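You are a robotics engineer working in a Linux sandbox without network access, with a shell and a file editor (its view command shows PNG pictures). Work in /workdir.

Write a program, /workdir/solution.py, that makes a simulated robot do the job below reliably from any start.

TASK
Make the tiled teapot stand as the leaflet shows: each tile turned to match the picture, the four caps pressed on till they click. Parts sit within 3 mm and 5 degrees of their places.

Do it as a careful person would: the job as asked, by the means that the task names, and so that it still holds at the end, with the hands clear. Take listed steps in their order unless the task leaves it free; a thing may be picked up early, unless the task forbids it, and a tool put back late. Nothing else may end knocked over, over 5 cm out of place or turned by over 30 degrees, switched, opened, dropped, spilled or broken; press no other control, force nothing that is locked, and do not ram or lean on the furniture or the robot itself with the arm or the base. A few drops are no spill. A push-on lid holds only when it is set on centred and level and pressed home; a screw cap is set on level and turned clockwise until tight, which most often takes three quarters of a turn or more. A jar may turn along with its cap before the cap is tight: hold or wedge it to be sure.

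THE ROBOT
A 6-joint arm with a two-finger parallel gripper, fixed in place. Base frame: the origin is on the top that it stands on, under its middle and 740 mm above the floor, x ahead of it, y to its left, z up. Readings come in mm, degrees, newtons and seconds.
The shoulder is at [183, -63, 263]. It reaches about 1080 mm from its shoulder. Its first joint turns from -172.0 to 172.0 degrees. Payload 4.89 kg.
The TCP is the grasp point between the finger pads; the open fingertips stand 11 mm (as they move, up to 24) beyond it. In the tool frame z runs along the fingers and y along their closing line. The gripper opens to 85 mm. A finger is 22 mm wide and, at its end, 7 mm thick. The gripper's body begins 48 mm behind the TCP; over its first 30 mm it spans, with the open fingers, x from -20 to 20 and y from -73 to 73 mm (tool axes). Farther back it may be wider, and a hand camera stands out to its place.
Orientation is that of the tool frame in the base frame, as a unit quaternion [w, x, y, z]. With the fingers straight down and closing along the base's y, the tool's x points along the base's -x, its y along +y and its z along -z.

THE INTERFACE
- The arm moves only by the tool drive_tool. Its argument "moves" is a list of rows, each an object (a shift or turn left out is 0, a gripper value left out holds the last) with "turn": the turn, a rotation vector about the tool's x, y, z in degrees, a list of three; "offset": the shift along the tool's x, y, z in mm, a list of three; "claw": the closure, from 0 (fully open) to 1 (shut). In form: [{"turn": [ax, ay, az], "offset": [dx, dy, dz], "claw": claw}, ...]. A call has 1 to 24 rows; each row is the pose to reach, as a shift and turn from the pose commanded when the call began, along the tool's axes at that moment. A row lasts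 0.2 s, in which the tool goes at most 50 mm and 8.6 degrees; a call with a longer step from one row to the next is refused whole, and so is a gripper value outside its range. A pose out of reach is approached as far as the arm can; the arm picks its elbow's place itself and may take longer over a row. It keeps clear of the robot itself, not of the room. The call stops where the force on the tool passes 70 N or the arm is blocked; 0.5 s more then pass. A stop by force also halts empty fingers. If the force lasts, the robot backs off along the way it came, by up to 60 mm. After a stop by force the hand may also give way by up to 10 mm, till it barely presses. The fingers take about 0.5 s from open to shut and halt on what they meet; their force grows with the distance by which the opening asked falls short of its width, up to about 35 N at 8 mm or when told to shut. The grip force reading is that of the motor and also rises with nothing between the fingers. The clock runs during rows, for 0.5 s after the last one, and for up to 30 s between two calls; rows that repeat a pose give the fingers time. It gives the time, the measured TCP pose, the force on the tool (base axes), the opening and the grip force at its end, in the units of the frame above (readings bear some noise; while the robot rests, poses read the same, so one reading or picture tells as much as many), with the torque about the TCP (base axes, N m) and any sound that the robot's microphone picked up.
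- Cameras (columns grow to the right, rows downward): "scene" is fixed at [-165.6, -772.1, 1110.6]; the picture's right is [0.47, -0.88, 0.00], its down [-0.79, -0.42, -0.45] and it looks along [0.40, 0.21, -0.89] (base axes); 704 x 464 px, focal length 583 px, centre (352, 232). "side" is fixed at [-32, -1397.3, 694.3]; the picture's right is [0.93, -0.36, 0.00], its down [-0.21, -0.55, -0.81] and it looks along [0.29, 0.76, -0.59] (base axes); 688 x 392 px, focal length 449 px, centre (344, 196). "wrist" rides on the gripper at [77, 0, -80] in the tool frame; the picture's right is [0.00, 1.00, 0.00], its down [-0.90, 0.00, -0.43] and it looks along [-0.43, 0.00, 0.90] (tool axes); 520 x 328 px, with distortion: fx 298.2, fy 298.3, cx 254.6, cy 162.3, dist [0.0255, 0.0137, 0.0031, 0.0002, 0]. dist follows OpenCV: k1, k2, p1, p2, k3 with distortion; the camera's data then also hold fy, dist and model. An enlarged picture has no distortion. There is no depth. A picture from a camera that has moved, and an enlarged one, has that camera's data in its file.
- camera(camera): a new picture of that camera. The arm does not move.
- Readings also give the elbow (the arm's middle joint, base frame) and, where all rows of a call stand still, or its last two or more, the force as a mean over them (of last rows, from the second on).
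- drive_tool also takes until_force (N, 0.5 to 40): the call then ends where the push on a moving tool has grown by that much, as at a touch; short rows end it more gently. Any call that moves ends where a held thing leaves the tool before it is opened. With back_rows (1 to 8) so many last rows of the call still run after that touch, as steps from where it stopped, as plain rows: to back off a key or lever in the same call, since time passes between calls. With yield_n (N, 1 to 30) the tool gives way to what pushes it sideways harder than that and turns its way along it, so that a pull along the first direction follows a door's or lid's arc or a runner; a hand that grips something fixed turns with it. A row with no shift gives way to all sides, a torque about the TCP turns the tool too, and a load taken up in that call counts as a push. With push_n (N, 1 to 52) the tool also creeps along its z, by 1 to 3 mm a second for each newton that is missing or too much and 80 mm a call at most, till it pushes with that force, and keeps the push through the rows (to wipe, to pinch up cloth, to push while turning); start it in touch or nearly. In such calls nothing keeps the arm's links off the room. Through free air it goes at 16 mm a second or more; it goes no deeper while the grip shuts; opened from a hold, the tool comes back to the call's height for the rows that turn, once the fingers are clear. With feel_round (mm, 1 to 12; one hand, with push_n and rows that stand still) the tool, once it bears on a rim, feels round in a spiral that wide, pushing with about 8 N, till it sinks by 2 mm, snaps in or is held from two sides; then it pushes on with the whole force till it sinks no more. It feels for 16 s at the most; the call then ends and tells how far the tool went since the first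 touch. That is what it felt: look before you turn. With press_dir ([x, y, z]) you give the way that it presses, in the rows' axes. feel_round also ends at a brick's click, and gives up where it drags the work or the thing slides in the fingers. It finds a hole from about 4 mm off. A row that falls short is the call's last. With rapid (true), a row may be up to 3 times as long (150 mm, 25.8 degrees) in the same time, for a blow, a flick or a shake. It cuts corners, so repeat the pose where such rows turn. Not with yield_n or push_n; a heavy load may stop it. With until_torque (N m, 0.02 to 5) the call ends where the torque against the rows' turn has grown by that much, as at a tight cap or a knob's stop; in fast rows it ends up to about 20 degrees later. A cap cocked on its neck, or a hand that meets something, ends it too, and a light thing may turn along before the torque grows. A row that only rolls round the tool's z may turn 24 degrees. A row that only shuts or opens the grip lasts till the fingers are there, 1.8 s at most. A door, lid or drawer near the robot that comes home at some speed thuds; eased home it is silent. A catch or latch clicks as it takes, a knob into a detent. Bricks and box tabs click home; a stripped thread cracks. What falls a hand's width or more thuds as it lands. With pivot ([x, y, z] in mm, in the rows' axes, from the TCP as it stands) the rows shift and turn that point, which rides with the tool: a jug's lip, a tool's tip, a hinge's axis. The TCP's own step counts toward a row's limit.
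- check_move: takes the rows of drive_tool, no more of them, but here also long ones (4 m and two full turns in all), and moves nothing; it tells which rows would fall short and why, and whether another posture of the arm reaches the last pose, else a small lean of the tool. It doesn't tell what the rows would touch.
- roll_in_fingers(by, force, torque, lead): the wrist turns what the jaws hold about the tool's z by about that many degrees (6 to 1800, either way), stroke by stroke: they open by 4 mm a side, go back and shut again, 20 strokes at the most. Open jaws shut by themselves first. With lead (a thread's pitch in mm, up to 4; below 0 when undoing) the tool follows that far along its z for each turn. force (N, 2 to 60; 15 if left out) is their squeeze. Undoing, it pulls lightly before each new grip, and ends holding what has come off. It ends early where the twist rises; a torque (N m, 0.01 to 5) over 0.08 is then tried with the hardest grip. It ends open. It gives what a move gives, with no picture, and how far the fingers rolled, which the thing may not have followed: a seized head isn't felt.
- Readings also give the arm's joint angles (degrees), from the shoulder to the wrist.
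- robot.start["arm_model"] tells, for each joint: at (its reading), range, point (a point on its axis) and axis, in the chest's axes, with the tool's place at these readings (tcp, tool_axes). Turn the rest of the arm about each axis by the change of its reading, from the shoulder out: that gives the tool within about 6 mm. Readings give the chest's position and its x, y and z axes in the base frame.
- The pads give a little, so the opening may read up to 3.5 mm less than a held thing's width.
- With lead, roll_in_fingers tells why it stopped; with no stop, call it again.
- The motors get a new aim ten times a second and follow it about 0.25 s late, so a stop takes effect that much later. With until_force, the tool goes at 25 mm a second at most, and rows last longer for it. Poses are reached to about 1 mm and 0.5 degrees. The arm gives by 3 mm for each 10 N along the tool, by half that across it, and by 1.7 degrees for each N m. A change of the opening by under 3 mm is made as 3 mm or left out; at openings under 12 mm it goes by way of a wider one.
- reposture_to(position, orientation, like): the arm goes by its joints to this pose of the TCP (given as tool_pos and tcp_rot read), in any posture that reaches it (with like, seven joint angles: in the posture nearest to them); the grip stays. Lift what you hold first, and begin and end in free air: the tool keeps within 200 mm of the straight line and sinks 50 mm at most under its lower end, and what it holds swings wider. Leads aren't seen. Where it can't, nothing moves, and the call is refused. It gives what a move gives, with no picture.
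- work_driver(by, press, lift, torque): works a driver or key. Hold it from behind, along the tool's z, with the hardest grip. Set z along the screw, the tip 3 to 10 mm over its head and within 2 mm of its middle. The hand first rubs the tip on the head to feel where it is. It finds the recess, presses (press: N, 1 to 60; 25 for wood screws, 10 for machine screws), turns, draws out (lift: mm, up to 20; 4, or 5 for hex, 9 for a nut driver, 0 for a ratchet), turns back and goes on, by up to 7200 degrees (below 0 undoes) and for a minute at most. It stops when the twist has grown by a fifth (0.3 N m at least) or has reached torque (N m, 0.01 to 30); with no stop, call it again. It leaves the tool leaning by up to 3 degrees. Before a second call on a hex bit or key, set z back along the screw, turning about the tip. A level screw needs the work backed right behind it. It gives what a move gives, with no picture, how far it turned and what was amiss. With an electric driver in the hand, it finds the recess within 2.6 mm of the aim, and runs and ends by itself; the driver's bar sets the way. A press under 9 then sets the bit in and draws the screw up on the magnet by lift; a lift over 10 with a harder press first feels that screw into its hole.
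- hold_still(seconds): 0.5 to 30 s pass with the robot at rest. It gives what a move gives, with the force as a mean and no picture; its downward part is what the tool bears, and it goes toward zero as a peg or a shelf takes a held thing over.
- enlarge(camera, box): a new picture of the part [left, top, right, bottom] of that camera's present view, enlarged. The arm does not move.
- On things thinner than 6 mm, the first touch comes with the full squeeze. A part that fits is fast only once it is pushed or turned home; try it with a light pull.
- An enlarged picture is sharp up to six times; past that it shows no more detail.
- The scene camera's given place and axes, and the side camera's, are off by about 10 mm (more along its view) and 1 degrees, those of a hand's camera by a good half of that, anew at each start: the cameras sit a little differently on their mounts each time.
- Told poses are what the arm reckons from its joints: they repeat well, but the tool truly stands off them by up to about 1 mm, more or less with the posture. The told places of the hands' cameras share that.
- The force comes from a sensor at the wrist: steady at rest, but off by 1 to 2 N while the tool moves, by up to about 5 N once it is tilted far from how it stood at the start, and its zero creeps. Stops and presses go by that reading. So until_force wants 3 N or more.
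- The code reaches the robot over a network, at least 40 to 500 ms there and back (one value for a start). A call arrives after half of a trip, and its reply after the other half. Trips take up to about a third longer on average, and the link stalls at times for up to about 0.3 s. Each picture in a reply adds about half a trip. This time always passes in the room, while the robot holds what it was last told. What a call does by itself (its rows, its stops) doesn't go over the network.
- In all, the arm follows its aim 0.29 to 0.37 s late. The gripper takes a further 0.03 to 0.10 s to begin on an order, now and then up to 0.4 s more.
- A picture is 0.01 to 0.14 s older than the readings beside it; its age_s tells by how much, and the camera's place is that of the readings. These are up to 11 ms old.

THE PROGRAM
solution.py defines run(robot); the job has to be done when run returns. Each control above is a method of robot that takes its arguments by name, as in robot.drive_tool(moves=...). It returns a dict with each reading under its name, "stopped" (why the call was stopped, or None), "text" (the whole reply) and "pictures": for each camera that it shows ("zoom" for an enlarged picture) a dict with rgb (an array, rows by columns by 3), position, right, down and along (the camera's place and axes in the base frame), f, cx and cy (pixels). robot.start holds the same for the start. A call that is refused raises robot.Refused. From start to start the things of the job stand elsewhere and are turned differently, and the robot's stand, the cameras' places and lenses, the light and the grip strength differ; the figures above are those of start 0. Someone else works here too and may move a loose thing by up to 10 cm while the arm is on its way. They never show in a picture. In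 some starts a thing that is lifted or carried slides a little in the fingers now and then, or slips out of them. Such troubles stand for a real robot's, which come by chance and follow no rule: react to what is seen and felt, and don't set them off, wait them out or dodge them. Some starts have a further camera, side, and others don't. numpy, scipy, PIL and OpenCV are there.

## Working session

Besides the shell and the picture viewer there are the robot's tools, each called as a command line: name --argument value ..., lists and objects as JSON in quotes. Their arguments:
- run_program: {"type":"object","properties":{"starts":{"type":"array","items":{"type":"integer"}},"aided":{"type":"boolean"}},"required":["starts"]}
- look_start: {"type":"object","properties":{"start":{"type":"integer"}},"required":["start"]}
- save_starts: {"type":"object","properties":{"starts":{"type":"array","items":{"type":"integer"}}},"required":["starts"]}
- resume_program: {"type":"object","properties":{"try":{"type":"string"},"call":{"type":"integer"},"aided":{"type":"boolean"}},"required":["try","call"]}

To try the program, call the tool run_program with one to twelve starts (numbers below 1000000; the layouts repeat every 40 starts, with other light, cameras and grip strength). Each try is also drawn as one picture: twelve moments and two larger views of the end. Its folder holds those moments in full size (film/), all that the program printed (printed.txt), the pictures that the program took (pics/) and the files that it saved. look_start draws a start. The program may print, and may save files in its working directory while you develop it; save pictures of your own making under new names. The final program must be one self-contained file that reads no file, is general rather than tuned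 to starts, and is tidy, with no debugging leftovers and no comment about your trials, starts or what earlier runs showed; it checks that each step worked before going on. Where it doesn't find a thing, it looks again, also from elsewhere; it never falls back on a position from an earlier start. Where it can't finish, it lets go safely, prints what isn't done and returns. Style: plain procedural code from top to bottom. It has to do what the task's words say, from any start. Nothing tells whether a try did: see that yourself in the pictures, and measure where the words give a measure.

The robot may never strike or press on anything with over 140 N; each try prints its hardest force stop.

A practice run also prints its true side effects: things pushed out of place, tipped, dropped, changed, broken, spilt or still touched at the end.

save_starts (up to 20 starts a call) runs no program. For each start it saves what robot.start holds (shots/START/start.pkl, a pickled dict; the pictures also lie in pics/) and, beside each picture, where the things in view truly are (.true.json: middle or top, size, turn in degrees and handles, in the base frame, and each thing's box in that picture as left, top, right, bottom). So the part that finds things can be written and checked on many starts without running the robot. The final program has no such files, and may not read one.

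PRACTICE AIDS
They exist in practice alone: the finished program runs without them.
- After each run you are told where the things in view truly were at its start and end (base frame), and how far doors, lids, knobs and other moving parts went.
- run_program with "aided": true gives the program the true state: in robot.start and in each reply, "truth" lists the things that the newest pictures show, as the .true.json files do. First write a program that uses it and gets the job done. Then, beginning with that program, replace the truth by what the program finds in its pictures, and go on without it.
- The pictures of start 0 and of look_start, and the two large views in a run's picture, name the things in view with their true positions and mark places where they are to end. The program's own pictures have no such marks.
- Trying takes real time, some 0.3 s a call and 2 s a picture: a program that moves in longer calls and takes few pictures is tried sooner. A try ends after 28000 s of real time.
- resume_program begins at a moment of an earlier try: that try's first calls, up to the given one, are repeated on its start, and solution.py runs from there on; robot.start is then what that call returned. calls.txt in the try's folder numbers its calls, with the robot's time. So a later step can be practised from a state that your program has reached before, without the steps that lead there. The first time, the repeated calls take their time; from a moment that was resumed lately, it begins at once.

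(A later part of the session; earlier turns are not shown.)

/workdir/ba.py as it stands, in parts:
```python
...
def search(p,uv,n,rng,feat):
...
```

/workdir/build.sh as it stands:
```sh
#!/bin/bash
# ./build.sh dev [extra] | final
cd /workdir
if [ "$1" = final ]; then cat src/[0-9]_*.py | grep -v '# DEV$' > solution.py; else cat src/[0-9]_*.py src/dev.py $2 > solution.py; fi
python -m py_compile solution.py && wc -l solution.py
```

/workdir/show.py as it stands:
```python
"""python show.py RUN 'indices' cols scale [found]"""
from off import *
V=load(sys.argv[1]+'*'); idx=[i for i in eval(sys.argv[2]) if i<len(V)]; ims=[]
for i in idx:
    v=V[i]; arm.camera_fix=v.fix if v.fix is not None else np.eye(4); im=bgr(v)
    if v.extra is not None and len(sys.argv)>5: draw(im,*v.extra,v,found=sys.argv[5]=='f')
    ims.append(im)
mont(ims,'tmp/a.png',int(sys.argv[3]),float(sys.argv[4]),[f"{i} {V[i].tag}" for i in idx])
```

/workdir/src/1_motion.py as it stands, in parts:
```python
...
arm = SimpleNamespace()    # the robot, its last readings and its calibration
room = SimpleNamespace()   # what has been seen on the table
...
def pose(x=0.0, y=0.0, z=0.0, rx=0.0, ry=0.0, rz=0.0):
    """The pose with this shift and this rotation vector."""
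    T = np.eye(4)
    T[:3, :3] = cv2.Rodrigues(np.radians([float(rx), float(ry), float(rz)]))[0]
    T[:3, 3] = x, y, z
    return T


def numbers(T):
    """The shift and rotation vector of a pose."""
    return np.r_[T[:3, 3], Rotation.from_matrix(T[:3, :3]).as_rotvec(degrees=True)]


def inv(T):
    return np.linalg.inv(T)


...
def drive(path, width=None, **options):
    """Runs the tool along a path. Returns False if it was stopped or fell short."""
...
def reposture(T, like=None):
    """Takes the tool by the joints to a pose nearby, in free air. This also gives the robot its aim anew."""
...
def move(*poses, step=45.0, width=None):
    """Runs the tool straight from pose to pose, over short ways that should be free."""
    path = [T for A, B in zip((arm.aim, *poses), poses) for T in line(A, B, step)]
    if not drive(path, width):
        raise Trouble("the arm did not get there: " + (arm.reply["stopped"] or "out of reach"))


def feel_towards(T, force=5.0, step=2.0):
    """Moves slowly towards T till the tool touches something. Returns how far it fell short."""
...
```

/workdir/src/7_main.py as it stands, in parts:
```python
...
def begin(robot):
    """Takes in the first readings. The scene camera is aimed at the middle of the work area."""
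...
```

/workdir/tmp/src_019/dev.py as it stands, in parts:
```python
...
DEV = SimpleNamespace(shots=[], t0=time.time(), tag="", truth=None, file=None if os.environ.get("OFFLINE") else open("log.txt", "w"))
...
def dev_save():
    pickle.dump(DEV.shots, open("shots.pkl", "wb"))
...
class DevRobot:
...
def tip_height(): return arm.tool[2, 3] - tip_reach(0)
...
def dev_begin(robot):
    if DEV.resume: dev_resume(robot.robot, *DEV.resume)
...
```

```bash
cd /workdir && cat src/2_shapes.py src/3_vision.py src/4_spot.py
```

```text
# ---------------------------------------------------------------- what the things look like
# A part's frame has its origin in the part's middle and z up as it sits in the stand.
# A rail lies along x, its full-length half down. A tile's outer side is towards +x, +y.

GREEN, YELLOW, WHITE = (45, 115, 65), (215, 175, 40), (215, 215, 215)
RED, BLUE = (180, 70, 40), (35, 65, 150)
# Weights on log(red, green, blue) by which a material's edge makes a step of at least 1.
SLATE, BRASS, WOOD, PAPER, DARK = (5, -14, 5), (3.3, 2.2, -5.5), (15, -9, -6), (7, -19, 14), (-2, -2, -2)
TILE_HALF, TILE_THICK = 23.72, 13.0
CAP_HALF = 6.0
TILES = ("flower tile", "border tile", "corner tile")
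PARTS = TILES + ("rail", "cap")


def disc(x, y, radius):
    angle = np.radians(np.arange(0, 360, 5))
    return np.c_[x + radius * np.cos(angle), y + radius * np.sin(angle)]


def petal(root, tip, half_width):
    t = np.linspace(0, 1, 25)
    way = np.subtract(tip, root)
    bulge = np.outer(half_width * np.abs(np.sin(np.pi * t ** 0.8)) ** 0.95, unit(way)[::-1] * (1, -1))
    spine = root + np.outer(t, way)
    return np.r_[spine + bulge, (spine - bulge)[-2:0:-1]]


def lifted(outline, z):
    return np.c_[outline, np.full(len(outline), z)]


def tile_pattern(kind):
    """The painted shapes of a tile as (colour, outline), the undermost first."""
    square = TILE_HALF * np.array([(1, 1), (-1, 1), (-1, -1), (1, -1)])
    if kind == "flower tile":
        rays = disc(0, 0, 1)[::9]
        return ([(GREEN, square)] + [(YELLOW, petal(0.55 * ray, 21.67 * ray, 3.97)) for ray in rays[::2]]
                + [(WHITE, petal(0.2 * ray, 28.67 * ray, 4.11)) for ray in rays[1::2]]
                + [(RED, disc(0, 0, 5.32))])
    if kind == "border tile":
        return ([(BLUE, square), (WHITE, disc(-47.9, 0, 58.65)), (YELLOW, disc(-47.9, 0, 54.3)),
                 (RED, petal((-20.6, 0), (1.38, 0), 3.87))]
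                + [(GREEN, petal((-22.5, 0), (-4.2, y), 4.07)) for y in (-15.44, 15.44)]
                + [(WHITE, disc(17.81, y, 2.2)) for y in (-14.47, 0, 14.47)])
    return ([(BLUE, square), (WHITE, disc(-48.3, -48.3, 59.2)), (YELLOW, disc(-48.3, -48.3, 54.84))]
            + [(WHITE, petal((-4.7, -4.7), tip, 3.64)) for tip in ((17.6, 17.6), (15.17, -2), (-2, 15.17))]
            + [(RED, disc(-4.8, -4.8, 2.92))])


@lru_cache(None)
def tile_face(kind):
    """A tile's face in the middle of a white picture 64 mm wide, at 10 pixels to the mm."""
    face = np.full((640, 640, 3), WHITE, np.uint8)
    for colour, outline in tile_pattern(kind):
        cv2.fillPoly(face, [np.round(outline * 10 + 319.5).astype(np.int32)], colour)
    beside = np.abs(np.arange(640) - 319.5) > 10 * TILE_HALF
    face[beside] = face[:, beside] = WHITE
    return face.astype(np.float32)


def rounded_box(low, high, radius):
    ways = unit(np.array(list(product((-1, 0, 1), repeat=3)), float))
    return (box_corners(np.add(low, radius), np.subtract(high, radius))[:, None] + radius * ways).reshape(-1, 3)


@lru_cache(None)
def bodies(kind):
    """The convex pieces that a thing is made of, as (points, material)."""
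    if kind == "leaflet":
        return [(apply(pose(ry=LEAFLET_LEAN), box_corners((0, -210, 0), (0, 210, 300))), PAPER)]
    if kind == "base":
        return [(rounded_box((-97, -97, 0), (97, 97, BASE_TOP), 0.8), SLATE)]
    if kind == "rail":
        return [(rounded_box((-91, -9, -7), (91, 9, 0), 0.6), WOOD),
                (rounded_box((-72.6, -9, -7), (72.6, 9, 7), 0.6), WOOD)]
    if kind == "cap":
        profile = ((7.6, -CAP_HALF), (7.95, -5.6), (7.95, 4.5), (7.5, 4.9), (4, 5.6), (0, CAP_HALF))
        return [(np.vstack([lifted(disc(0, 0, radius), z) for radius, z in profile]), BRASS)]
    half = np.array([TILE_HALF, TILE_HALF, TILE_THICK / 2])
    return [(box_corners(-half, half), None)]


@lru_cache(None)
def half_size(kind):
    return np.abs(shell(kind, np.eye(4))).max(0)


def shell(kind, T):
    """Points that span a thing at T."""
    return apply(T, np.vstack([points for points, _ in bodies(kind)]))


def shifted(kind, A, B):
    """How far any point of a thing goes, at most, from one pose to another."""
    return length(shell(kind, A) - shell(kind, B)).max()


def walk_round(ring, spacing):
    """Evenly spaced points on a closed line, and the line's direction at each."""
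    sides = np.roll(ring, -1, axis=0) - ring
    ends = np.cumsum(length(sides))
    walked = np.arange(spacing / 2, ends[-1], spacing)
    k = np.searchsorted(ends, walked)
    return ring[k] + sides[k] - unit(sides[k]) * (ends[k] - walked)[:, None], unit(sides[k])


@lru_cache(None)
def markings(kind):
    """Paint edges and hole rims on a part's flat faces: rows of point, direction, colour step."""
    rows = [np.zeros((0, 9))]
    for x, z in product((-PIN_AT, PIN_AT), (0, -7)) if kind == "rail" else ():
        points, ways = walk_round(lifted(disc(x, 0, 3.6), z)[::1 if z == 0 else -1], 0.7)
        rows.append(np.c_[points, ways, np.tile(DARK, (len(points), 1))])
    for _, outline in tile_pattern(kind)[1:] if kind in TILES else ():
        points, ways = walk_round(lifted(outline, TILE_THICK / 2), 1.5)
        inward = ways[:, 1::-1] * (-1, 1)
        probes = np.array([points[:, :2] + inward * step for step in (0.9, 0.25, -0.25, -0.9)])
        column, row = np.clip(probes * 10 + 320, 0, 639).astype(int).transpose(2, 0, 1)
        deep, inside, outside, far = np.log(tile_face(kind)[row, column])
        plain = (length(deep - inside) + length(far - outside) == 0) & (length(inside - outside) > 0)
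        rows.append(np.c_[points, ways, 14 * unit(inside - outside)][plain])
    return np.vstack(rows)


def finger_bodies(width):
    """Boxes round the fingers and their links, in the tool frame."""
    side, tip = width / 2, tip_reach(width)
    pad = np.r_[box_corners((-12, side - 0.5, tip - 40), (12, side + 9, tip + 0.7)),
                box_corners((-13, side, tip - 40), (13, side + 17, tip - 30))]
    link = box_corners((-20, side - 3, -55), (20, side + 35, tip - 36))
    return [points * (1, sign, 1) for points in (pad, link) for sign in (-1, 1)]


# ---------------------------------------------------------------- pictures

def as_view(picture):
    """A picture of the hand camera with its lens, its told pose and the hand's state."""
    axes = np.transpose([picture["right"], picture["down"], picture["along"]])
    view = SimpleNamespace(rgb=np.asarray(picture["rgb"], np.float32), focal=picture["f"],
                           centre=np.array([picture["cx"], picture["cy"]]) - 0.5,
                           told=pose(*picture["position"], *Rotation.from_matrix(axes).as_rotvec(degrees=True)))
    view.size = np.array(view.rgb.shape[1::-1])
    view.light = (view.rgb + 6) ** 2.2
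    view.clear = np.pad(np.ones(view.size[::-1] - 4, np.uint8), 2)
    for points in finger_bodies(arm.width):
        hide(view, apply(arm.tool, points))
    return view


def camera_of(view):
    return view.told @ arm.camera_fix


def project(view, points, camera=None):
    """The pixels at which points are seen, and the pixels to the mm there."""
    local = apply(inv(camera_of(view) if camera is None else camera), points)
    scale = view.focal / np.maximum(local[..., 2], 5)
    return local[..., :2] * scale[..., None] + view.centre, scale


def hide(view, points):
    """Leaves what lies behind a convex body out of all that is measured in a view."""
    cv2.fillConvexPoly(view.clear, cv2.convexHull(project(view, points)[0].round().astype(np.int32)), 0)


def sample(image, pixels):
    return cv2.remap(image, pixels.astype(np.float32), None, cv2.INTER_LINEAR, borderMode=cv2.BORDER_REPLICATE)


def take_view(points=None, margin=6.0, of_held=False):
    """A new picture from the hand camera, enlarged round the points if any are given."""
    lens = SimpleNamespace(**{**vars(arm.lens), "told": arm.tool @ arm.camera_mount})
    low, size = np.zeros(2), lens.size
    if points is not None:
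        pixels, scale = project(lens, points)
        low = np.clip(pixels.min(0) - margin * scale.max(), 0, lens.size)
        high = np.clip(pixels.max(0) + margin * scale.max(), 0, lens.size)
        size = lens.size * max(1 / 6, *((high - low) / lens.size))
        low = np.clip((low + high - size) / 2, 0, lens.size - size)
    reply = arm.robot.enlarge(camera="wrist", box=[int(round(edge)) for edge in (*low, *(low + size))])
    dev_shot(reply)  # DEV
    view = as_view(reply["pictures"]["zoom"])
    arm.pictures += 1       # the camera's told place on the hand is averaged over all pictures
    arm.camera_mount = arm.camera_mount @ pose(*numbers(inv(lens.told) @ view.told) / arm.pictures)
    arm.tool = view.told @ inv(arm.camera_mount)
    if arm.held and not of_held:
        half = half_size(arm.held.kind) + 2
        hide(view, apply(arm.tool @ arm.held.grip, box_corners(-half, half)))
    return view


# ---------------------------------------------------------------- measuring a pose by edges

def visible_edges(kind, T, view):
    """The edges that a view should show of a thing at T, in rows like those of markings."""
    eye = apply(inv(T), camera_of(view)[:3, 3])
    marks = markings(kind)
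    rows = [marks[unit(eye - marks[:, :3])[:, 2] * np.where(marks[:, 2] < 0, -1, 1) > 0.3]]
    pieces = [(points[cv2.convexHull(project(view, apply(T, points))[0].astype(np.float32),
                                     clockwise=True, returnPoints=False).ravel()], material)
              for points, material in bodies(kind) if material is not None]
    for ring, material in pieces:
        points, ways = walk_round(ring, max(np.sqrt(length(np.ptp(ring, axis=0))) / 5, 2.5 * length(eye) / view.focal))
        outer = np.ones(len(points), bool)
        for other, other_material in pieces:
            if other_material is material and other is not ring:
                border = project(view, apply(T, other))[0].astype(np.float32)
                outer &= [cv2.pointPolygonTest(border, pixel, True) < 0.5
                          for pixel in project(view, apply(T, points))[0]]
        rows.append(np.c_[points, ways, np.tile(material, (len(points), 1))][outer])
    return np.vstack(rows)


def find_edges(edges, T, view, reach):
    """Seeks these edges of a thing at T in a view, up to reach mm to either side."""
    points, ways, colours = np.split(edges, 3, axis=1)
    pixels, scale = project(view, apply(T, points))
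    along = unit(project(view, apply(T, points + 0.1 * ways))[0] - pixels)
    outward = along[:, ::-1] * (-1, 1)
    step = max(0.5, reach * np.median(scale) / 14)
    offsets = step * np.arange(-20, 21)
    track = pixels[:, None] + offsets[:, None] * outward[:, None]
    soft = cv2.GaussianBlur(view.light, (0, 0), min(step + 0.3, 6))
    light = sum(sample(soft, track + 2 * k * step * along[:, None]) for k in range(-2, 3))

    shade = (np.log(light) * colours[:, None]).sum(2) / 2.2
    drop = -gaussian_filter1d(shade, 1.5, axis=1, order=1)
    clear = cv2.erode(sample(view.clear, track), np.ones((1, 9), np.uint8)) > 0
    peak = clear & (drop >= np.roll(drop, 1, axis=1)) & (drop >= np.roll(drop, -1, axis=1))
    nearness = np.exp(-(offsets / max(1.5, reach * np.median(scale))) ** 2)
    best = (np.sqrt(np.maximum(drop, 0)) * peak * nearness)[:, 6:-6].argmax(1) + 6
    around = np.arange(len(best))[:, None], best[:, None] + np.arange(-6, 7)

    window = light[around]
    slope = np.maximum((np.diff(window, axis=1) * (window[:, -1:] - window[:, :1])).sum(2), 0).astype(float) ** 2
    shift = offsets[best] + step * slope @ np.arange(-5.5, 6) / (slope.sum(1) + 1e-9)
    seen = clear[:, 20]
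    found = seen & peak[around][:, 6] & (shade[around][:, 0] - shade[around][:, -1] > 1)
    return SimpleNamespace(view=view, points=points[found], outward=outward[found], scale=scale[found],
                           pixels=(pixels + shift[:, None] * outward)[found], seen=seen.sum(), total=len(seen))


def edge_misses(edge_sets, T, change):
    """How far (mm) found edges lie off a thing at T, with T and the camera changed a little."""
    return np.concatenate([
        ((project(e.view, apply(T @ pose(*change[:6]), e.points), camera_of(e.view) @ pose(*change[6:]))[0]
          - e.pixels) * e.outward).sum(1) / e.scale for e in edge_sets])


def without_glare(view):
    """The view with white patches, where a cap mirrors a lamp, painted like brass."""
    white = np.uint8(cv2.GaussianBlur(view.rgb.min(2), (0, 0), 1) > 232)
    glare = cv2.connectedComponents(np.pad(white, 1, constant_values=1))[1][1:-1, 1:-1, None] > 1
    return SimpleNamespace(**{**vars(view), "light": view.light * np.where(glare, np.float32((1, 1, 0.2)), 1)})


def measure(kind, T, views, reach, slack, camera_slack=(0,) * 6, fine=0.6):
    """Fits a thing, guessed to be within reach mm of T, to its edges in the views.

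    slack is how far each shift and turn of T may be off. Returns the pose and the
    share of the thing's edges that are seen where they should be. With camera_slack
    it also corrects the camera's place on the hand.
    """
    if kind == "cap":
        views = [without_glare(view) for view in views]
    change = np.zeros(12)
    slack = np.r_[slack, camera_slack]
    free = np.flatnonzero(slack)
    for stage in np.geomspace(reach, fine, 3 + int(1.5 * np.log2(reach / fine))):
        guess = T @ pose(*change[:6])
        edge_sets = [find_edges(edges, guess, view, stage) for view in views
                     if len(edges := visible_edges(kind, guess, view))]
        scale = np.concatenate([[]] + [e.scale for e in edge_sets])
        if len(scale) < 15:
            return T, 0.0
        blur = np.hypot(stage / 4, 0.3 / scale)
        misses = edge_misses(edge_sets, T, change)
        J = np.transpose([(edge_misses(edge_sets, T, change + 0.01 * nudge) - misses) / 0.01
                          for nudge in np.eye(12)[free]])
        for _ in range(6):
            weighted = J.T * 40 * len(views) / len(misses) / (blur ** 2 + misses ** 2)
            change[free] -= np.linalg.solve(weighted @ J + np.diag(slack[free] ** -2.0),
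                                            weighted @ misses + change[free] / slack[free] ** 2)
            misses = edge_misses(edge_sets, T, change)
        arm.camera_fix = arm.camera_fix @ pose(*change[6:])
        change[6:] = 0
    expected = sum(max(e.seen, 0.25 * e.total) for e in edge_sets)
    DEV.last = edge_sets, misses  # DEV
    return T @ pose(*change[:6]), np.sum(np.abs(misses) < np.hypot(fine / 2, 0.7 / scale)) / expected


# ---------------------------------------------------------------- spotting things

CELL = 2.0                 # the size of a pixel in a plan view


def plan_view(views, middle, radius, z):
    """The views laid onto the level plane at height z, as if seen from straight above."""
    steps = np.arange(-radius, radius + 1, CELL)
    places = np.dstack(np.meshgrid(middle[0] + steps, middle[1] + steps, z))
    rgb, weight = 0, 0
    for view in views:
        pixels = project(view, places)[0]
        steepness = unit(camera_of(view)[:3, 3] - places)[..., 2]
        share = sample(view.clear, pixels) * (steepness > 0.62) * steepness ** 12
        shrink = CELL * view.focal / (camera_of(view)[2, 3] - z)
        rgb = rgb + share[..., None] * sample(cv2.GaussianBlur(view.rgb, (0, 0), 0.35 * shrink), pixels)
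        weight = weight + share
    rgb = (rgb / (weight[..., None] + 1e-9)).astype(np.float32)
    shades = np.where(weight[..., None] > 0, np.log(rgb + 10), np.nan).astype(np.float32)
    return SimpleNamespace(places=places, rgb=rgb, shades=shades, known=weight > 0)


def outline_probes(kind):
    """Pairs of points just inside and outside a thing's outline."""
    if kind == "leaflet":
        return [((6, y), (-8, y)) for y in np.linspace(-200, 200, 21)]
    if kind == "cap":
        return [(3 * ray, 16 * ray) for ray in disc(0, 0, 1)[::6]]
    if kind == "base":
        side = [((90, y), (106, y)) for y in np.linspace(-80, 80, 6)]
        return np.r_[side, np.flip(side, 2), np.negative(side), -np.flip(side, 2)]
    side = [((x, 3), (x, 17)) for x in np.linspace(-80, 80, 9)] + [((84, y), (99, y)) for y in (-3, 3)]
    return np.r_[side, np.negative(side)]


def outline_scores(kind, plan):
    """For each heading, how well a thing's outline fits at each place of a plan view."""
    probes = outline_probes(kind)
    layer = cv2.GaussianBlur(plan.shades @ np.float32(bodies(kind)[0][1]), (3, 3), 1) / 2
    size, rim = len(layer), 110
    layer = np.pad(layer, rim, constant_values=np.nan)
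    for yaw in range(0, {"leaflet": 360, "base": 90, "rail": 180, "cap": 1}[kind], 3):
        cells = np.round(probes @ pose(rz=yaw)[:2, :2].T / CELL).astype(int) + rim
        score = np.zeros((size, size), np.float32)
        for (x0, y0), (x1, y1) in cells:
            step = layer[y0:y0 + size, x0:x0 + size] - layer[y1:y1 + size, x1:x1 + size]
            score += cv2.patchNaNs(step, 0).clip(-1, 1)
        if kind == "leaflet":       # it faces the base
            behind, beside = np.moveaxis((plan.places - room.middle)[..., :2] @ pose(rz=yaw)[:2, :2], 2, 0)
            score *= (behind > 90) & (np.abs(beside) < 260)
        yield yaw, score / len(cells)


def pattern_scores(kind, plan):
    """For each heading, how well a tile's pattern matches at each place of a plan view."""
    cells = CELL * np.dstack(np.meshgrid(np.arange(-12, 13), np.arange(-12, 13)))
    inside = (length(cells) < 24.5).astype(np.float32)
    emphasis = np.eye(3, dtype=np.float32) - 0.17
    picture = plan.rgb @ emphasis
    spread = cv2.filter2D(picture ** 2, -1, inside) - cv2.filter2D(picture, -1, inside) ** 2 / inside.sum()
    spread = np.sqrt(spread.sum(2) + 12 ** 2 * inside.sum())
    whole = cv2.filter2D(plan.known.astype(np.float32), -1, inside) > 0.95 * inside.sum()
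    face = cv2.GaussianBlur(tile_face(kind), (0, 0), 13) @ emphasis
    for yaw in range(0, 90 if kind == "flower tile" else 360, 9):
        pattern = sample(face, cells @ pose(rz=yaw)[:2, :2] * 10 + 319.5)
        pattern = (pattern - pattern[inside > 0].mean(0)) * inside[..., None]
        match = cv2.matchTemplate(picture, pattern / np.linalg.norm(pattern), cv2.TM_CCORR)
        yield yaw, np.pad(match, 12) * whole / spread


def covers(kind, T, places, margin):
    """Whether places lie within a margin of a thing at T, seen from above."""
    return (np.abs(apply(inv(pose(*T[:3, 3], rz=heading(T))), places)) < half_size(kind) + margin)[..., :2].all(-1)


def spot(kind, plan, least=0.55):
    """Rough poses of the things of a kind in a plan view, as (score, pose), the best first."""
    best, yaws = np.zeros((2, *plan.known.shape), np.float32)
    for yaw, score in (pattern_scores if kind in TILES else outline_scores)(kind, plan):
        score = cv2.GaussianBlur(score, (0, 0), 0.5 if kind in TILES else 1.2)
        yaws[score > best] = yaw
        best = np.maximum(best, score)
    found = []
    while best.max() > least and len(found) < 12:
        cell = np.unravel_index(best.argmax(), best.shape)
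        T = pose(*plan.places[cell], rz=yaws[cell])
        found.append((best[cell], T))
        best[covers(kind, T, plan.places, 8)] = 0
    return found
```

```bash
cd /workdir && ls; cat lg; cat t5.py; cat fake.py; ls runs 2>/dev/null | tail; ls -d */ 
```

```text
__pycache__
ba.py
ba2.py
build.sh
ed.py
fake.py
lg
lib0.py
mont.py
off.py
pics
rect.py
runs
shotmont.py
shots
show.py
solution.py
src
start0
survey.py
t1.py
t5.py
tilefit.py
tmp
#!/bin/bash
# lg RUN t0 t1 [width]
grep -v -e 'check:' -e '  lies' -e anchor -e '!! stops so far' runs/$1/log.txt | awk -F'[][|]' -v a=$2 -v b=$3 '$2+0>=a && $2+0<=b' | sed 's/  */ /g' | uniq | cut -c1-${4:-170}
from fake import *
import sys
from multiprocessing import Pool
off.log=lambda *a:None
def one(case):
    x,y,h,lx,ly=case
    restore('019_start51',96); arm.robot=Fake(); arm.width=85.; arm.held=None; arm.reply={}
    room.base=pose(x,y,rz=h); room.middle=room.base[:3,3]; room.leaflet=room.base@pose(lx,ly,6); room.places=leaflet_places()
    T=downward(apply(room.base,(0,0,330))+to_easy_reach(room.middle)/3,150); arm.aim=arm.tool=T; arm.angles=solve_joints(T,usual_angles(T,1))[0]
    out=[]; t=time.time()
    for p in room.places:
        home=room.base@p.pose; s=p.kind[:3]
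        try:
            side=1 if reach_of(home[:3,3])-half_size(p.kind)[0]>295 else -1
            if side!=arm.side or p is room.places[0]:
                arm.side=side; n=[]
                for yaw in square_yaw()+np.arange(0,360,90):
                    ok=look_at(apply(pose(*room.base[:3,3],rz=yaw),(50,70,14)),175,yaws_near(yaw)); n.append('%d/%d'%(round(180-tilt(arm.aim)),round(wrap(present_yaw()-yaw))) if ok else 'X')
                    if wrist_side()!=side: n.append('SIDE')
                s='[%+d %s] '%(side,' '.join(k for k in n if k!='0/0'))+s
            lean=10*np.ceil(max(0,197-reach_of(apply(room.base,p.pose[:3,3]+p.entry)))/38)
            L=pose(z=20)@pose(rx=180*(tilt(p.pose)>90)); good=0
            for turn in (0,180) if p.kind=='rail' else (0,) if p.kind=='cap' else (0,90,180,270):
                for pitch in {lean,-lean}:
                    g,w=grasp_pose(p.kind,L,pose(z=20,rz=turn),pitch); grip=inv(g)@L
                    for seat in seats(p,grip,w):
                        G=pose(*room.base[:3,:3]@p.entry)@room.base@seat@inv(grip)
                        arm.width=w; arm.held=SimpleNamespace(kind=p.kind,grip=grip,width=w); ok=travel(pose(z=40)@G,None,[G]); arm.held=None
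                        if ok: good+=1; break
                        else: s+='?'
            s+=str(good)+('L%d'%lean if lean else '')
            pts={'rail':[(apply(p.pose,(e,0,0))+36*UP,heading(p.pose)+np.array([0,180])) for e in(-55,55)],'cap':[(p.pose[:3,3]+22*UP,range(0,360,45))]}.get(p.kind,[((p.pose[0,3]+p.entry[0]+np.sign(p.pose[0,3])*37.7,p.pose[1,3],38),(0,180))] if p.entry[0] else [])
            for pt,yaws in pts:
                fingertips_to(pt,yaws); l=round(180-tilt(arm.aim)); s+='l%d'%l if l else ''
        except Exception as e: s+='!!'+str(e)[4:20]
        out.append(s)
    return case,' '.join(out),'flips',arm.robot.flips,round(time.time()-t)
cases=[(412,89,52,165,0),(409,25,44,165,0),(406,56,44,189,-75),(329,74,40,165,0),(310,40,40,160,0),(440,150,45,155,0),(344,-571,-13,155,0),(296,-555,167,160,0)]
with Pool(2) as P:
    for r in P.map(one,cases): print(*r)
from off import *
import off
class Fake:
    class Refused(Exception): pass
    def __init__(s): s.calls=0; s.flips=0
    def rep(s,T,a):
        x,y,z,w=Rotation.from_matrix(T[:3,:3]).as_quat()
        return {"tcp_rot":[w,x,y,z],"tool_pos":T[:3,3],"joint angles":a,"grip_width":arm.width,"ft_force":[0,0,0],"text":"time_s","stopped":None}
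    def check_move(s,moves): return {"text":"ok"}
    def drive_tool(s,moves,**k):
        a=arm.angles
        for m in moves:
            T=arm.aim@pose(*m['offset'],*m['turn']); r=solve_joints(T,a)
            if 'claw' in m: arm.width=85*(1-m['claw'])
            if r is None: raise Exception('fake unreachable')
            a=r[0]
        return s.rep(T,a)
    def reposture_to(s,position,orientation,like):
        w,x,y,z=orientation; T=pose(*position,*Rotation.from_quat([x,y,z,w]).as_rotvec(degrees=True))
        a=solve_joints(T,np.array(like))[0]; s.flips+=a[5]*arm.angles[5]<0
        return s.rep(T,a)
arm.robot=Fake()
018_start15
018_start8
019_start40
019_start48
019_start51
020_start17
021_start17
021_start51
022_start17
023_start17
__pycache__/
pics/
runs/
shots/
src/
start0/
tmp/
```

```bash
cd /workdir && for r in 014_start9 015_start15 019_start40 021_start17; do echo == $r; grep -A12 'cap top' runs/$r/log.txt | grep -e 'cap top' -e pressed -e heard -e '!!' | cut -c1-200 | sed 's/  */ /g'; done; cat runs/022_start17/printed.txt | cut -c1-200 | head -60; cat runs/023_start17/printed.txt | cut -c1-200; cat runs/023_start17/log.txt | cut -c1-250
```

```text
== 014_start9
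[ 876|172] cap top 41.78 [0.4 0.1 0.8]
[ 878|172] pressed 18 41.48 [-2.1 3.2 17.8]
[ 880|172] !! heard: snap
[ 880|172] pressed 30 40.48 [-2.9 8.7 31. ]
[ 924|180] cap top 41.68 [-0.3 -0.1 1.5]
[ 926|180] pressed 18 41.28 [-0.8 2.7 18.1]
[ 928|180] !! heard: snap
[ 928|180] pressed 30 40.58 [-0.3 8.4 29.2]
[ 972|188] cap top 41.68 [ 0.2 -0.2 0.5]
[ 974|188] pressed 18 41.38 [-0.9 3.8 17.5]
[ 976|188] !! heard: snap
[ 976|188] pressed 30 40.58 [-1.2 9.9 29.8]
[1075|205] cap top 41.78 [-0.2 -0.5 1. ]
[1077|205] !! heard: snap
[1077|205] pressed 18 40.48 [-2.3 5.5 17.9]
== 015_start15
[1508|326] cap top 41.88 [1.2 0. 1.5]
[1510|326] pressed 18 41.48 [-0.7 2.3 18.7]
[1512|326] !! heard: snap
[1512|326] pressed 30 40.58 [-3.5 4.3 31.8]
[1557|333] cap top 41.98 [1.3 0.2 1.6]
[1559|333] pressed 18 41.78 [-0.7 2.4 17.7]
[1561|333] !! heard: snap
[1561|333] pressed 30 40.68 [-3.6 5.9 29.6]
[1603|340] cap top 41.88 [ 1.3 -0.1 1.3]
[1605|340] pressed 18 41.48 [-2. 3.4 17.5]
[1607|340] !! heard: snap
[1607|340] pressed 30 40.48 [-4.8 7.5 31.2]
[2001|452] cap top 39.98 [0.9 0.3 1.6]
[2003|452] pressed 18 38.98 [-4. 1. 19.2]
[2005|452] pressed 30 38.78 [-7.2 0.4 29.9]
[2007|452] pressed 42 38.48 [-11. 2.9 43.8]
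[2009|452] pressed 52 38.58 [-13.3 4.6 53.4]
[2016|452] cap top 39.68 [ 0.9 -0.1 2.2]
[2018|452] pressed 18 38.98 [-4. -1.7 16.8]
[2020|452] pressed 30 38.68 [-8. 0.5 30.7]
[2021|452] !! stops so far: 1, the hardest at 106 N | stopped in row 5: the force on the tool passed its limit at 106 N (the readings are from after the stop); the commanded pose is now the measure
[2021|452] pressed 42 35.98 [ 0.2 -0.7 4.4]
[2023|452] !! stops so far: 1, the hardest at 106 N
[2023|452] pressed 52 35.88 [-13.7 6.8 51.9]
[2025|452] !! stops so far: 1, the hardest at 106 N
[2027|452] !! stops so far: 1, the hardest at 106 N
[2028|452] !! stops so far: 1, the hardest at 106 N
[2104|477] cap top 41.68 [0.6 0.2 2. ]
[2106|477] !! stops so far: 1, the hardest at 106 N
[2106|477] pressed 18 41.38 [-1.3 2.8 17.2]
[2108|477] !! heard: snap | stops so far: 1, the hardest at 106 N
[2108|477] pressed 30 40.58 [-6.9 5.9 31.6]
[2109|477] !! stops so far: 1, the hardest at 106 N
[2112|477] !! stops so far: 1, the hardest at 106 N
[2113|477] !! stops so far: 1, the hardest at 106 N
[2115|478] !! stops so far: 1, the hardest at 106 N
== 019_start40
[ 986|190] cap top 42.58 [-0.7 0.9 0.4]
[ 988|190] pressed 18 42.18 [-0.6 5.1 19. ]
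[ 990|190] !! heard: snap
[ 990|190] pressed 30 41.18 [-2.2 8.4 28.4]
[1280|252] cap top 42.28 [0.4 1.8 1.1]
[1282|252] !! heard: snap
[1282|252] pressed 18 41.18 [-0.3 7. 16.6]
[1318|259] cap top 42.58 [-0.5 1.6 1.3]
[1320|259] pressed 18 42.18 [-2.1 5.3 18.2]
[1322|259] !! heard: snap
[1322|259] pressed 30 41.08 [-1.8 11.5 30.4]
[1458|288] cap top 42.48 [-0.5 1.6 0.9]
[1460|288] !! heard: snap
[1460|288] pressed 18 41.18 [-2.8 8. 18.7]
== 021_start17
[1074|187] cap top 42.28 [ 0. -0.2 1.5]
[1075|187] !! heard: snap | stopped in row 4: the force on the tool passed its limit at 93 N (the readings are from after the stop); the commanded pose is now the measured one
[1075|187] pressed 18 42.18 [-1.2 -0.3 1.9]
[1170|199] cap top 42.58 [-0.2 -0.7 2. ]
[1172|199] !! heard: snap
[1172|199] pressed 18 41.28 [ 2.5 -2.1 16.4]
[1280|215] cap top 42.18 [-1.1 -0.5 1.5]
[1282|215] pressed 18 41.98 [-0.6 -0.3 16.4]
[1284|215] !! heard: snap
[1284|215] pressed 30 40.78 [ 0.5 -1.1 31.9]
[1380|227] cap top 42.08 [-0.8 -0.4 0.3]
[1382|227] !! heard: snap
[1382|227] pressed 18 40.88 [-18.2 2. 49.3]
[340.1, 189.9, 66.1] [0.0, -0.2, 1.5]
0.5 [340.1, 189.8, 66.1] [-0.4, -0.3, 1.7] None False
1.0 [340.0, 188.9, 66.5] [-0.9, 0.2, 2.0] None True
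1.5 [339.8, 189.0, 66.6] [-1.1, 0.0, 1.4] stopped in row 2: the force on the tool passed its limit at 78 N (the readings are from after the stop); the commanded pose is now the measured one False
2.0 [339.9, 189.1, 66.4] [-0.2, -0.3, 0.5] None False
2.5 [340.2, 189.2, 66.3] [-0.5, -0.4, 4.5] None False
3.0 [340.2, 189.2, 66.7] [-0.1, 0.1, 2.5] None False
3.5 [340.4, 189.3, 66.4] [0.0, 0.2, 4.7] None False
4.0 [340.8, 189.5, 66.6] [-0.5, -0.7, 1.6] stopped in row 2: the force on the tool passed its limit at 82 N (the readings are from after the stop); the commanded pose is now the measured one False
4.5 [341.0, 189.5, 66.1] [-0.8, -0.5, 0.6] None False
5.0 [341.0, 189.6, 66.0] [-1.4, 0.7, 10.0] None False
5.5 [340.9, 189.7, 66.5] [-0.2, -0.3, 2.5] None False
6.0 [340.8, 189.7, 66.4] [-0.3, 0.3, 2.6] None False
6.5 [340.6, 189.6, 66.2] [0.1, -0.7, 1.5] None False
7.0 [340.6, 189.7, 66.2] [0.6, 0.0, 0.8] None False
7.5 [341.1, 189.8, 66.1] [4.0, 1.7, 4.7] None False
8.0 [340.6, 189.7, 66.7] [-0.7, -0.4, 1.8] stopped in row 2: the force on the tool passed its limit at 70 N (the readings are from after the stop); the commanded pose is now the measured one False
[('corner cap', [373.0, -84.0, 15.0], 0), ('corner cap', [522.0, -253.0, 15.0], 0)]
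top 42.08496241098578 [-0.1  0.3  0.8] 2 0.0
pushed 41.98496241098579 [-4.5 -0.7 19.9] 2 None 0.0
[('corner cap', [373.0, -84.0, 15.0], 0), ('corner cap', [522.0, -253.0, 15.0], 0)]
top 42.48496241098579 [0.  0.  1.4] 2 0.0
pushed 42.38496241098578 [-4.3 -0.7 20.3] 2 None 0.0
[('corner cap', [373.0, -84.0, 15.0], 0), ('corner cap', [522.0, -253.0, 15.0], 0)]
top 42.08496241098578 [-0.4  0.1  1.2] 2 0.0
pushed 42.08496241098578 [-4.8 -0.8 20. ] 2 None 0.0
[('corner cap', [373.0, -84.0, 15.0], 0), ('corner cap', [522.0, -253.0, 15.0], 0)]
[1081|  1]    !! heard: snap
```

```bash
cd /workdir && cat > src/x_exp.py <<'E'
DEV.resume = ("021_start17", 776)
def run(robot):
    robot = DevRobot(robot); begin(robot); dev_begin(robot)
    try:
        arm.aim = arm.tool; P = arm.tool.copy()
        print(numbers(P), arm.angles, (inv(room.base) @ P)[:3, 3], numbers(inv(room.leaflet) @ P))
        for name, D in [("centre", pose()), ("y+3.5", pose(y=3.5)), ("y-3.5", pose(y=-3.5)), ("x+5", pose(5)), ("x-5", pose(-5)), ("yaw20", pose(rz=20)), ("centre", pose()), ("y+1", pose(y=1)), ("y-1", pose(y=-1))]:
            try:
                Q = P @ D
                move(pose(z=12) @ arm.aim, step=10); reposture(pose(z=12) @ Q)
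                feel_towards(pose(z=-10) @ Q, 4); out = ["%.1f" % tip_height(), "c%d" % arm.clicks]
                for k in range(10):
                    drive([pose(z=-0.5) @ arm.aim] * 2)
                    s = arm.reply["stopped"]
                    out.append("%.1f/%.0f" % (tip_height(), arm.force[2]) + ("!" + re.search(r"at (\d+) N", s)[1] if s else ""))
                print(name, *out, "c%d" % arm.clicks, arm.reply["wrist_torque"])
            except Trouble as t: print(name, t)
    finally:
        dev_save()
E
./build.sh dev src/x_exp.py
```

```text
1711 solution.py
```

resume_program --try "021_start17" --call 774 --aided true

```text
start 17: the program ran to its end; ended at 1218 s after 118 calls; force stops 0; side effects: ts cap3 is still touched; picture: runs/024_start17/film.png
truly, at the start (base frame, mm): slate base middle [329.0, 74.0, 18.0], turned -50.0 degrees; flower tile middle [181.0, 257.0, 16.0], turned -42.0 degrees; border tile middle [-4.0, 315.0, 16.0], turned 43.0 degrees; corner tile middle [184.0, 382.0, 16.0], turned -47.0 degrees; border tile middle [24.0, 402.0, 16.0], turned -132.0 degrees; corner tile middle [57.0, 255.0, 16.0], turned 47.0 degrees; border tile middle [246.0, 297.0, 16.0], turned 41.0 degrees; corner tile middle [64.0, 347.0, 16.0], turned -143.0 degrees; border tile middle [98.0, 489.0, 14.0], turned 146.0 degrees; corner tile middle [120.0, 218.0, 16.0], turned -167.0 degrees; frame rail middle [505.0, -122.0, 16.0], turned -44.0 degrees; frame rail middle [541.0, -84.0, 16.0], turned -44.0 degrees; frame rail middle [580.0, -43.0, 16.0], turned -44.0 degrees; frame rail middle [616.0, -5.0, 16.0], turned -44.0 degrees; corner cap middle [373.0, -84.0, 15.0], turned -42.0 degrees; corner cap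 middle [522.0, -253.0, 15.0], turned -159.0 degrees
truly, at the end (base frame, mm): slate base middle [329.0, 74.0, 18.0], turned -50.0 degrees; flower tile middle [330.0, 74.0, 21.0], turned -50.0 degrees; border tile middle [367.0, 104.0, 21.0], turned 130.0 degrees; corner tile middle [398.0, 67.0, 21.0], turned 130.0 degrees; border tile middle [299.0, 111.0, 21.0], turned -140.0 degrees; corner tile middle [262.0, 81.0, 21.0], turned -50.0 degrees; border tile middle [361.0, 37.0, 21.0], turned 40.0 degrees; corner tile middle [336.0, 142.0, 21.0], turned -140.0 degrees; border tile middle [293.0, 43.0, 21.0], turned -50.0 degrees; corner tile middle [324.0, 6.0, 21.0], turned 40.0 degrees; frame rail middle [277.0, 137.0, 21.0], turned -140.0 degrees; frame rail middle [382.0, 11.0, 21.0], turned -140.0 degrees; frame rail middle [266.0, 21.0, 21.0], turned -50.0 degrees; frame rail middle [393.0, 126.0, 21.0], turned -50.0 degrees; corner cap middle [373.0, -84.0, 15.0], turned -42.0 degrees; corner cap middle [522.0, -253.0, 15.0], turned -159.0 degrees
[ 3.40100000e+02  1.89800000e+02  6.61000000e+01 -1.21107911e+02
  1.33164716e+02  1.79952319e-01] [ 10.7  11.5   0.  149.8 161.2  89.9 -73.9] [82.54614442 82.17230703 66.1       ] [-1.17424208e+02  8.48675486e+01  6.01000000e+01 -5.37952154e+01
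  1.71722718e+02  1.63192662e-01]
centre 42.2 c2 42.2/4 42.2/4 42.2/8 42.2/7 42.2/11 42.2/10 42.2/14 42.2/14 42.2/17 42.2/17 c2 [-0.04, 0.12, -0.02]
y+3.5 42.2 c2 42.3/2 42.2/4 42.2/4 42.2/7 42.2/8 42.2/11 42.2/11 42.1/14 42.1/14 42.1/17 c2 [-0.05, -0.02, -0.02]
y-3.5 42.2 c2 42.2/4 42.2/4 42.2/8 42.2/8 42.2/8 42.2/11 42.2/11 42.1/14 42.1/14 42.1/18 c2 [0.01, 0.06, 0.0]
x+5 42.2 c2 42.2/1 42.1/5 42.1/5 42.1/8 42.1/8 42.1/11 42.1/11 42.1/14 42.1/14 42.1/18 c2 [0.07, -0.01, -0.01]
x-5 42.5 c2 42.5/2 42.4/4 42.4/4 42.4/7 42.4/7 42.4/11 42.4/11 42.4/14 42.4/13 42.4/17 c2 [-0.11, 0.01, -0.03]
yaw20 42.2 c2 42.1/5 42.1/4 42.1/4 42.1/7 42.1/8 42.1/11 42.1/11 42.1/14 42.1/14 42.1/17 c2 [-0.03, 0.08, -0.02]
centre 42.4 c2 42.4/1 42.3/4 42.3/4 42.3/7 42.3/7 42.3/10 42.3/11 42.3/14 42.3/14 42.3/17 c2 [-0.06, 0.02, -0.03]
y+1 42.2 c2 42.2/0 42.1/4 42.1/4 42.1/7 42.1/7 42.1/10 42.1/10 42.1/13 42.1/14 42.1/17 c2 [-0.03, 0.01, -0.03]
y-1 42.2 c2 42.2/1 42.2/4 42.2/7 42.2/8 42.2/8 42.2/11 42.2/11 42.2/14 42.1/14 42.1/17 c2 [-0.08, -0.05, -0.02]
```

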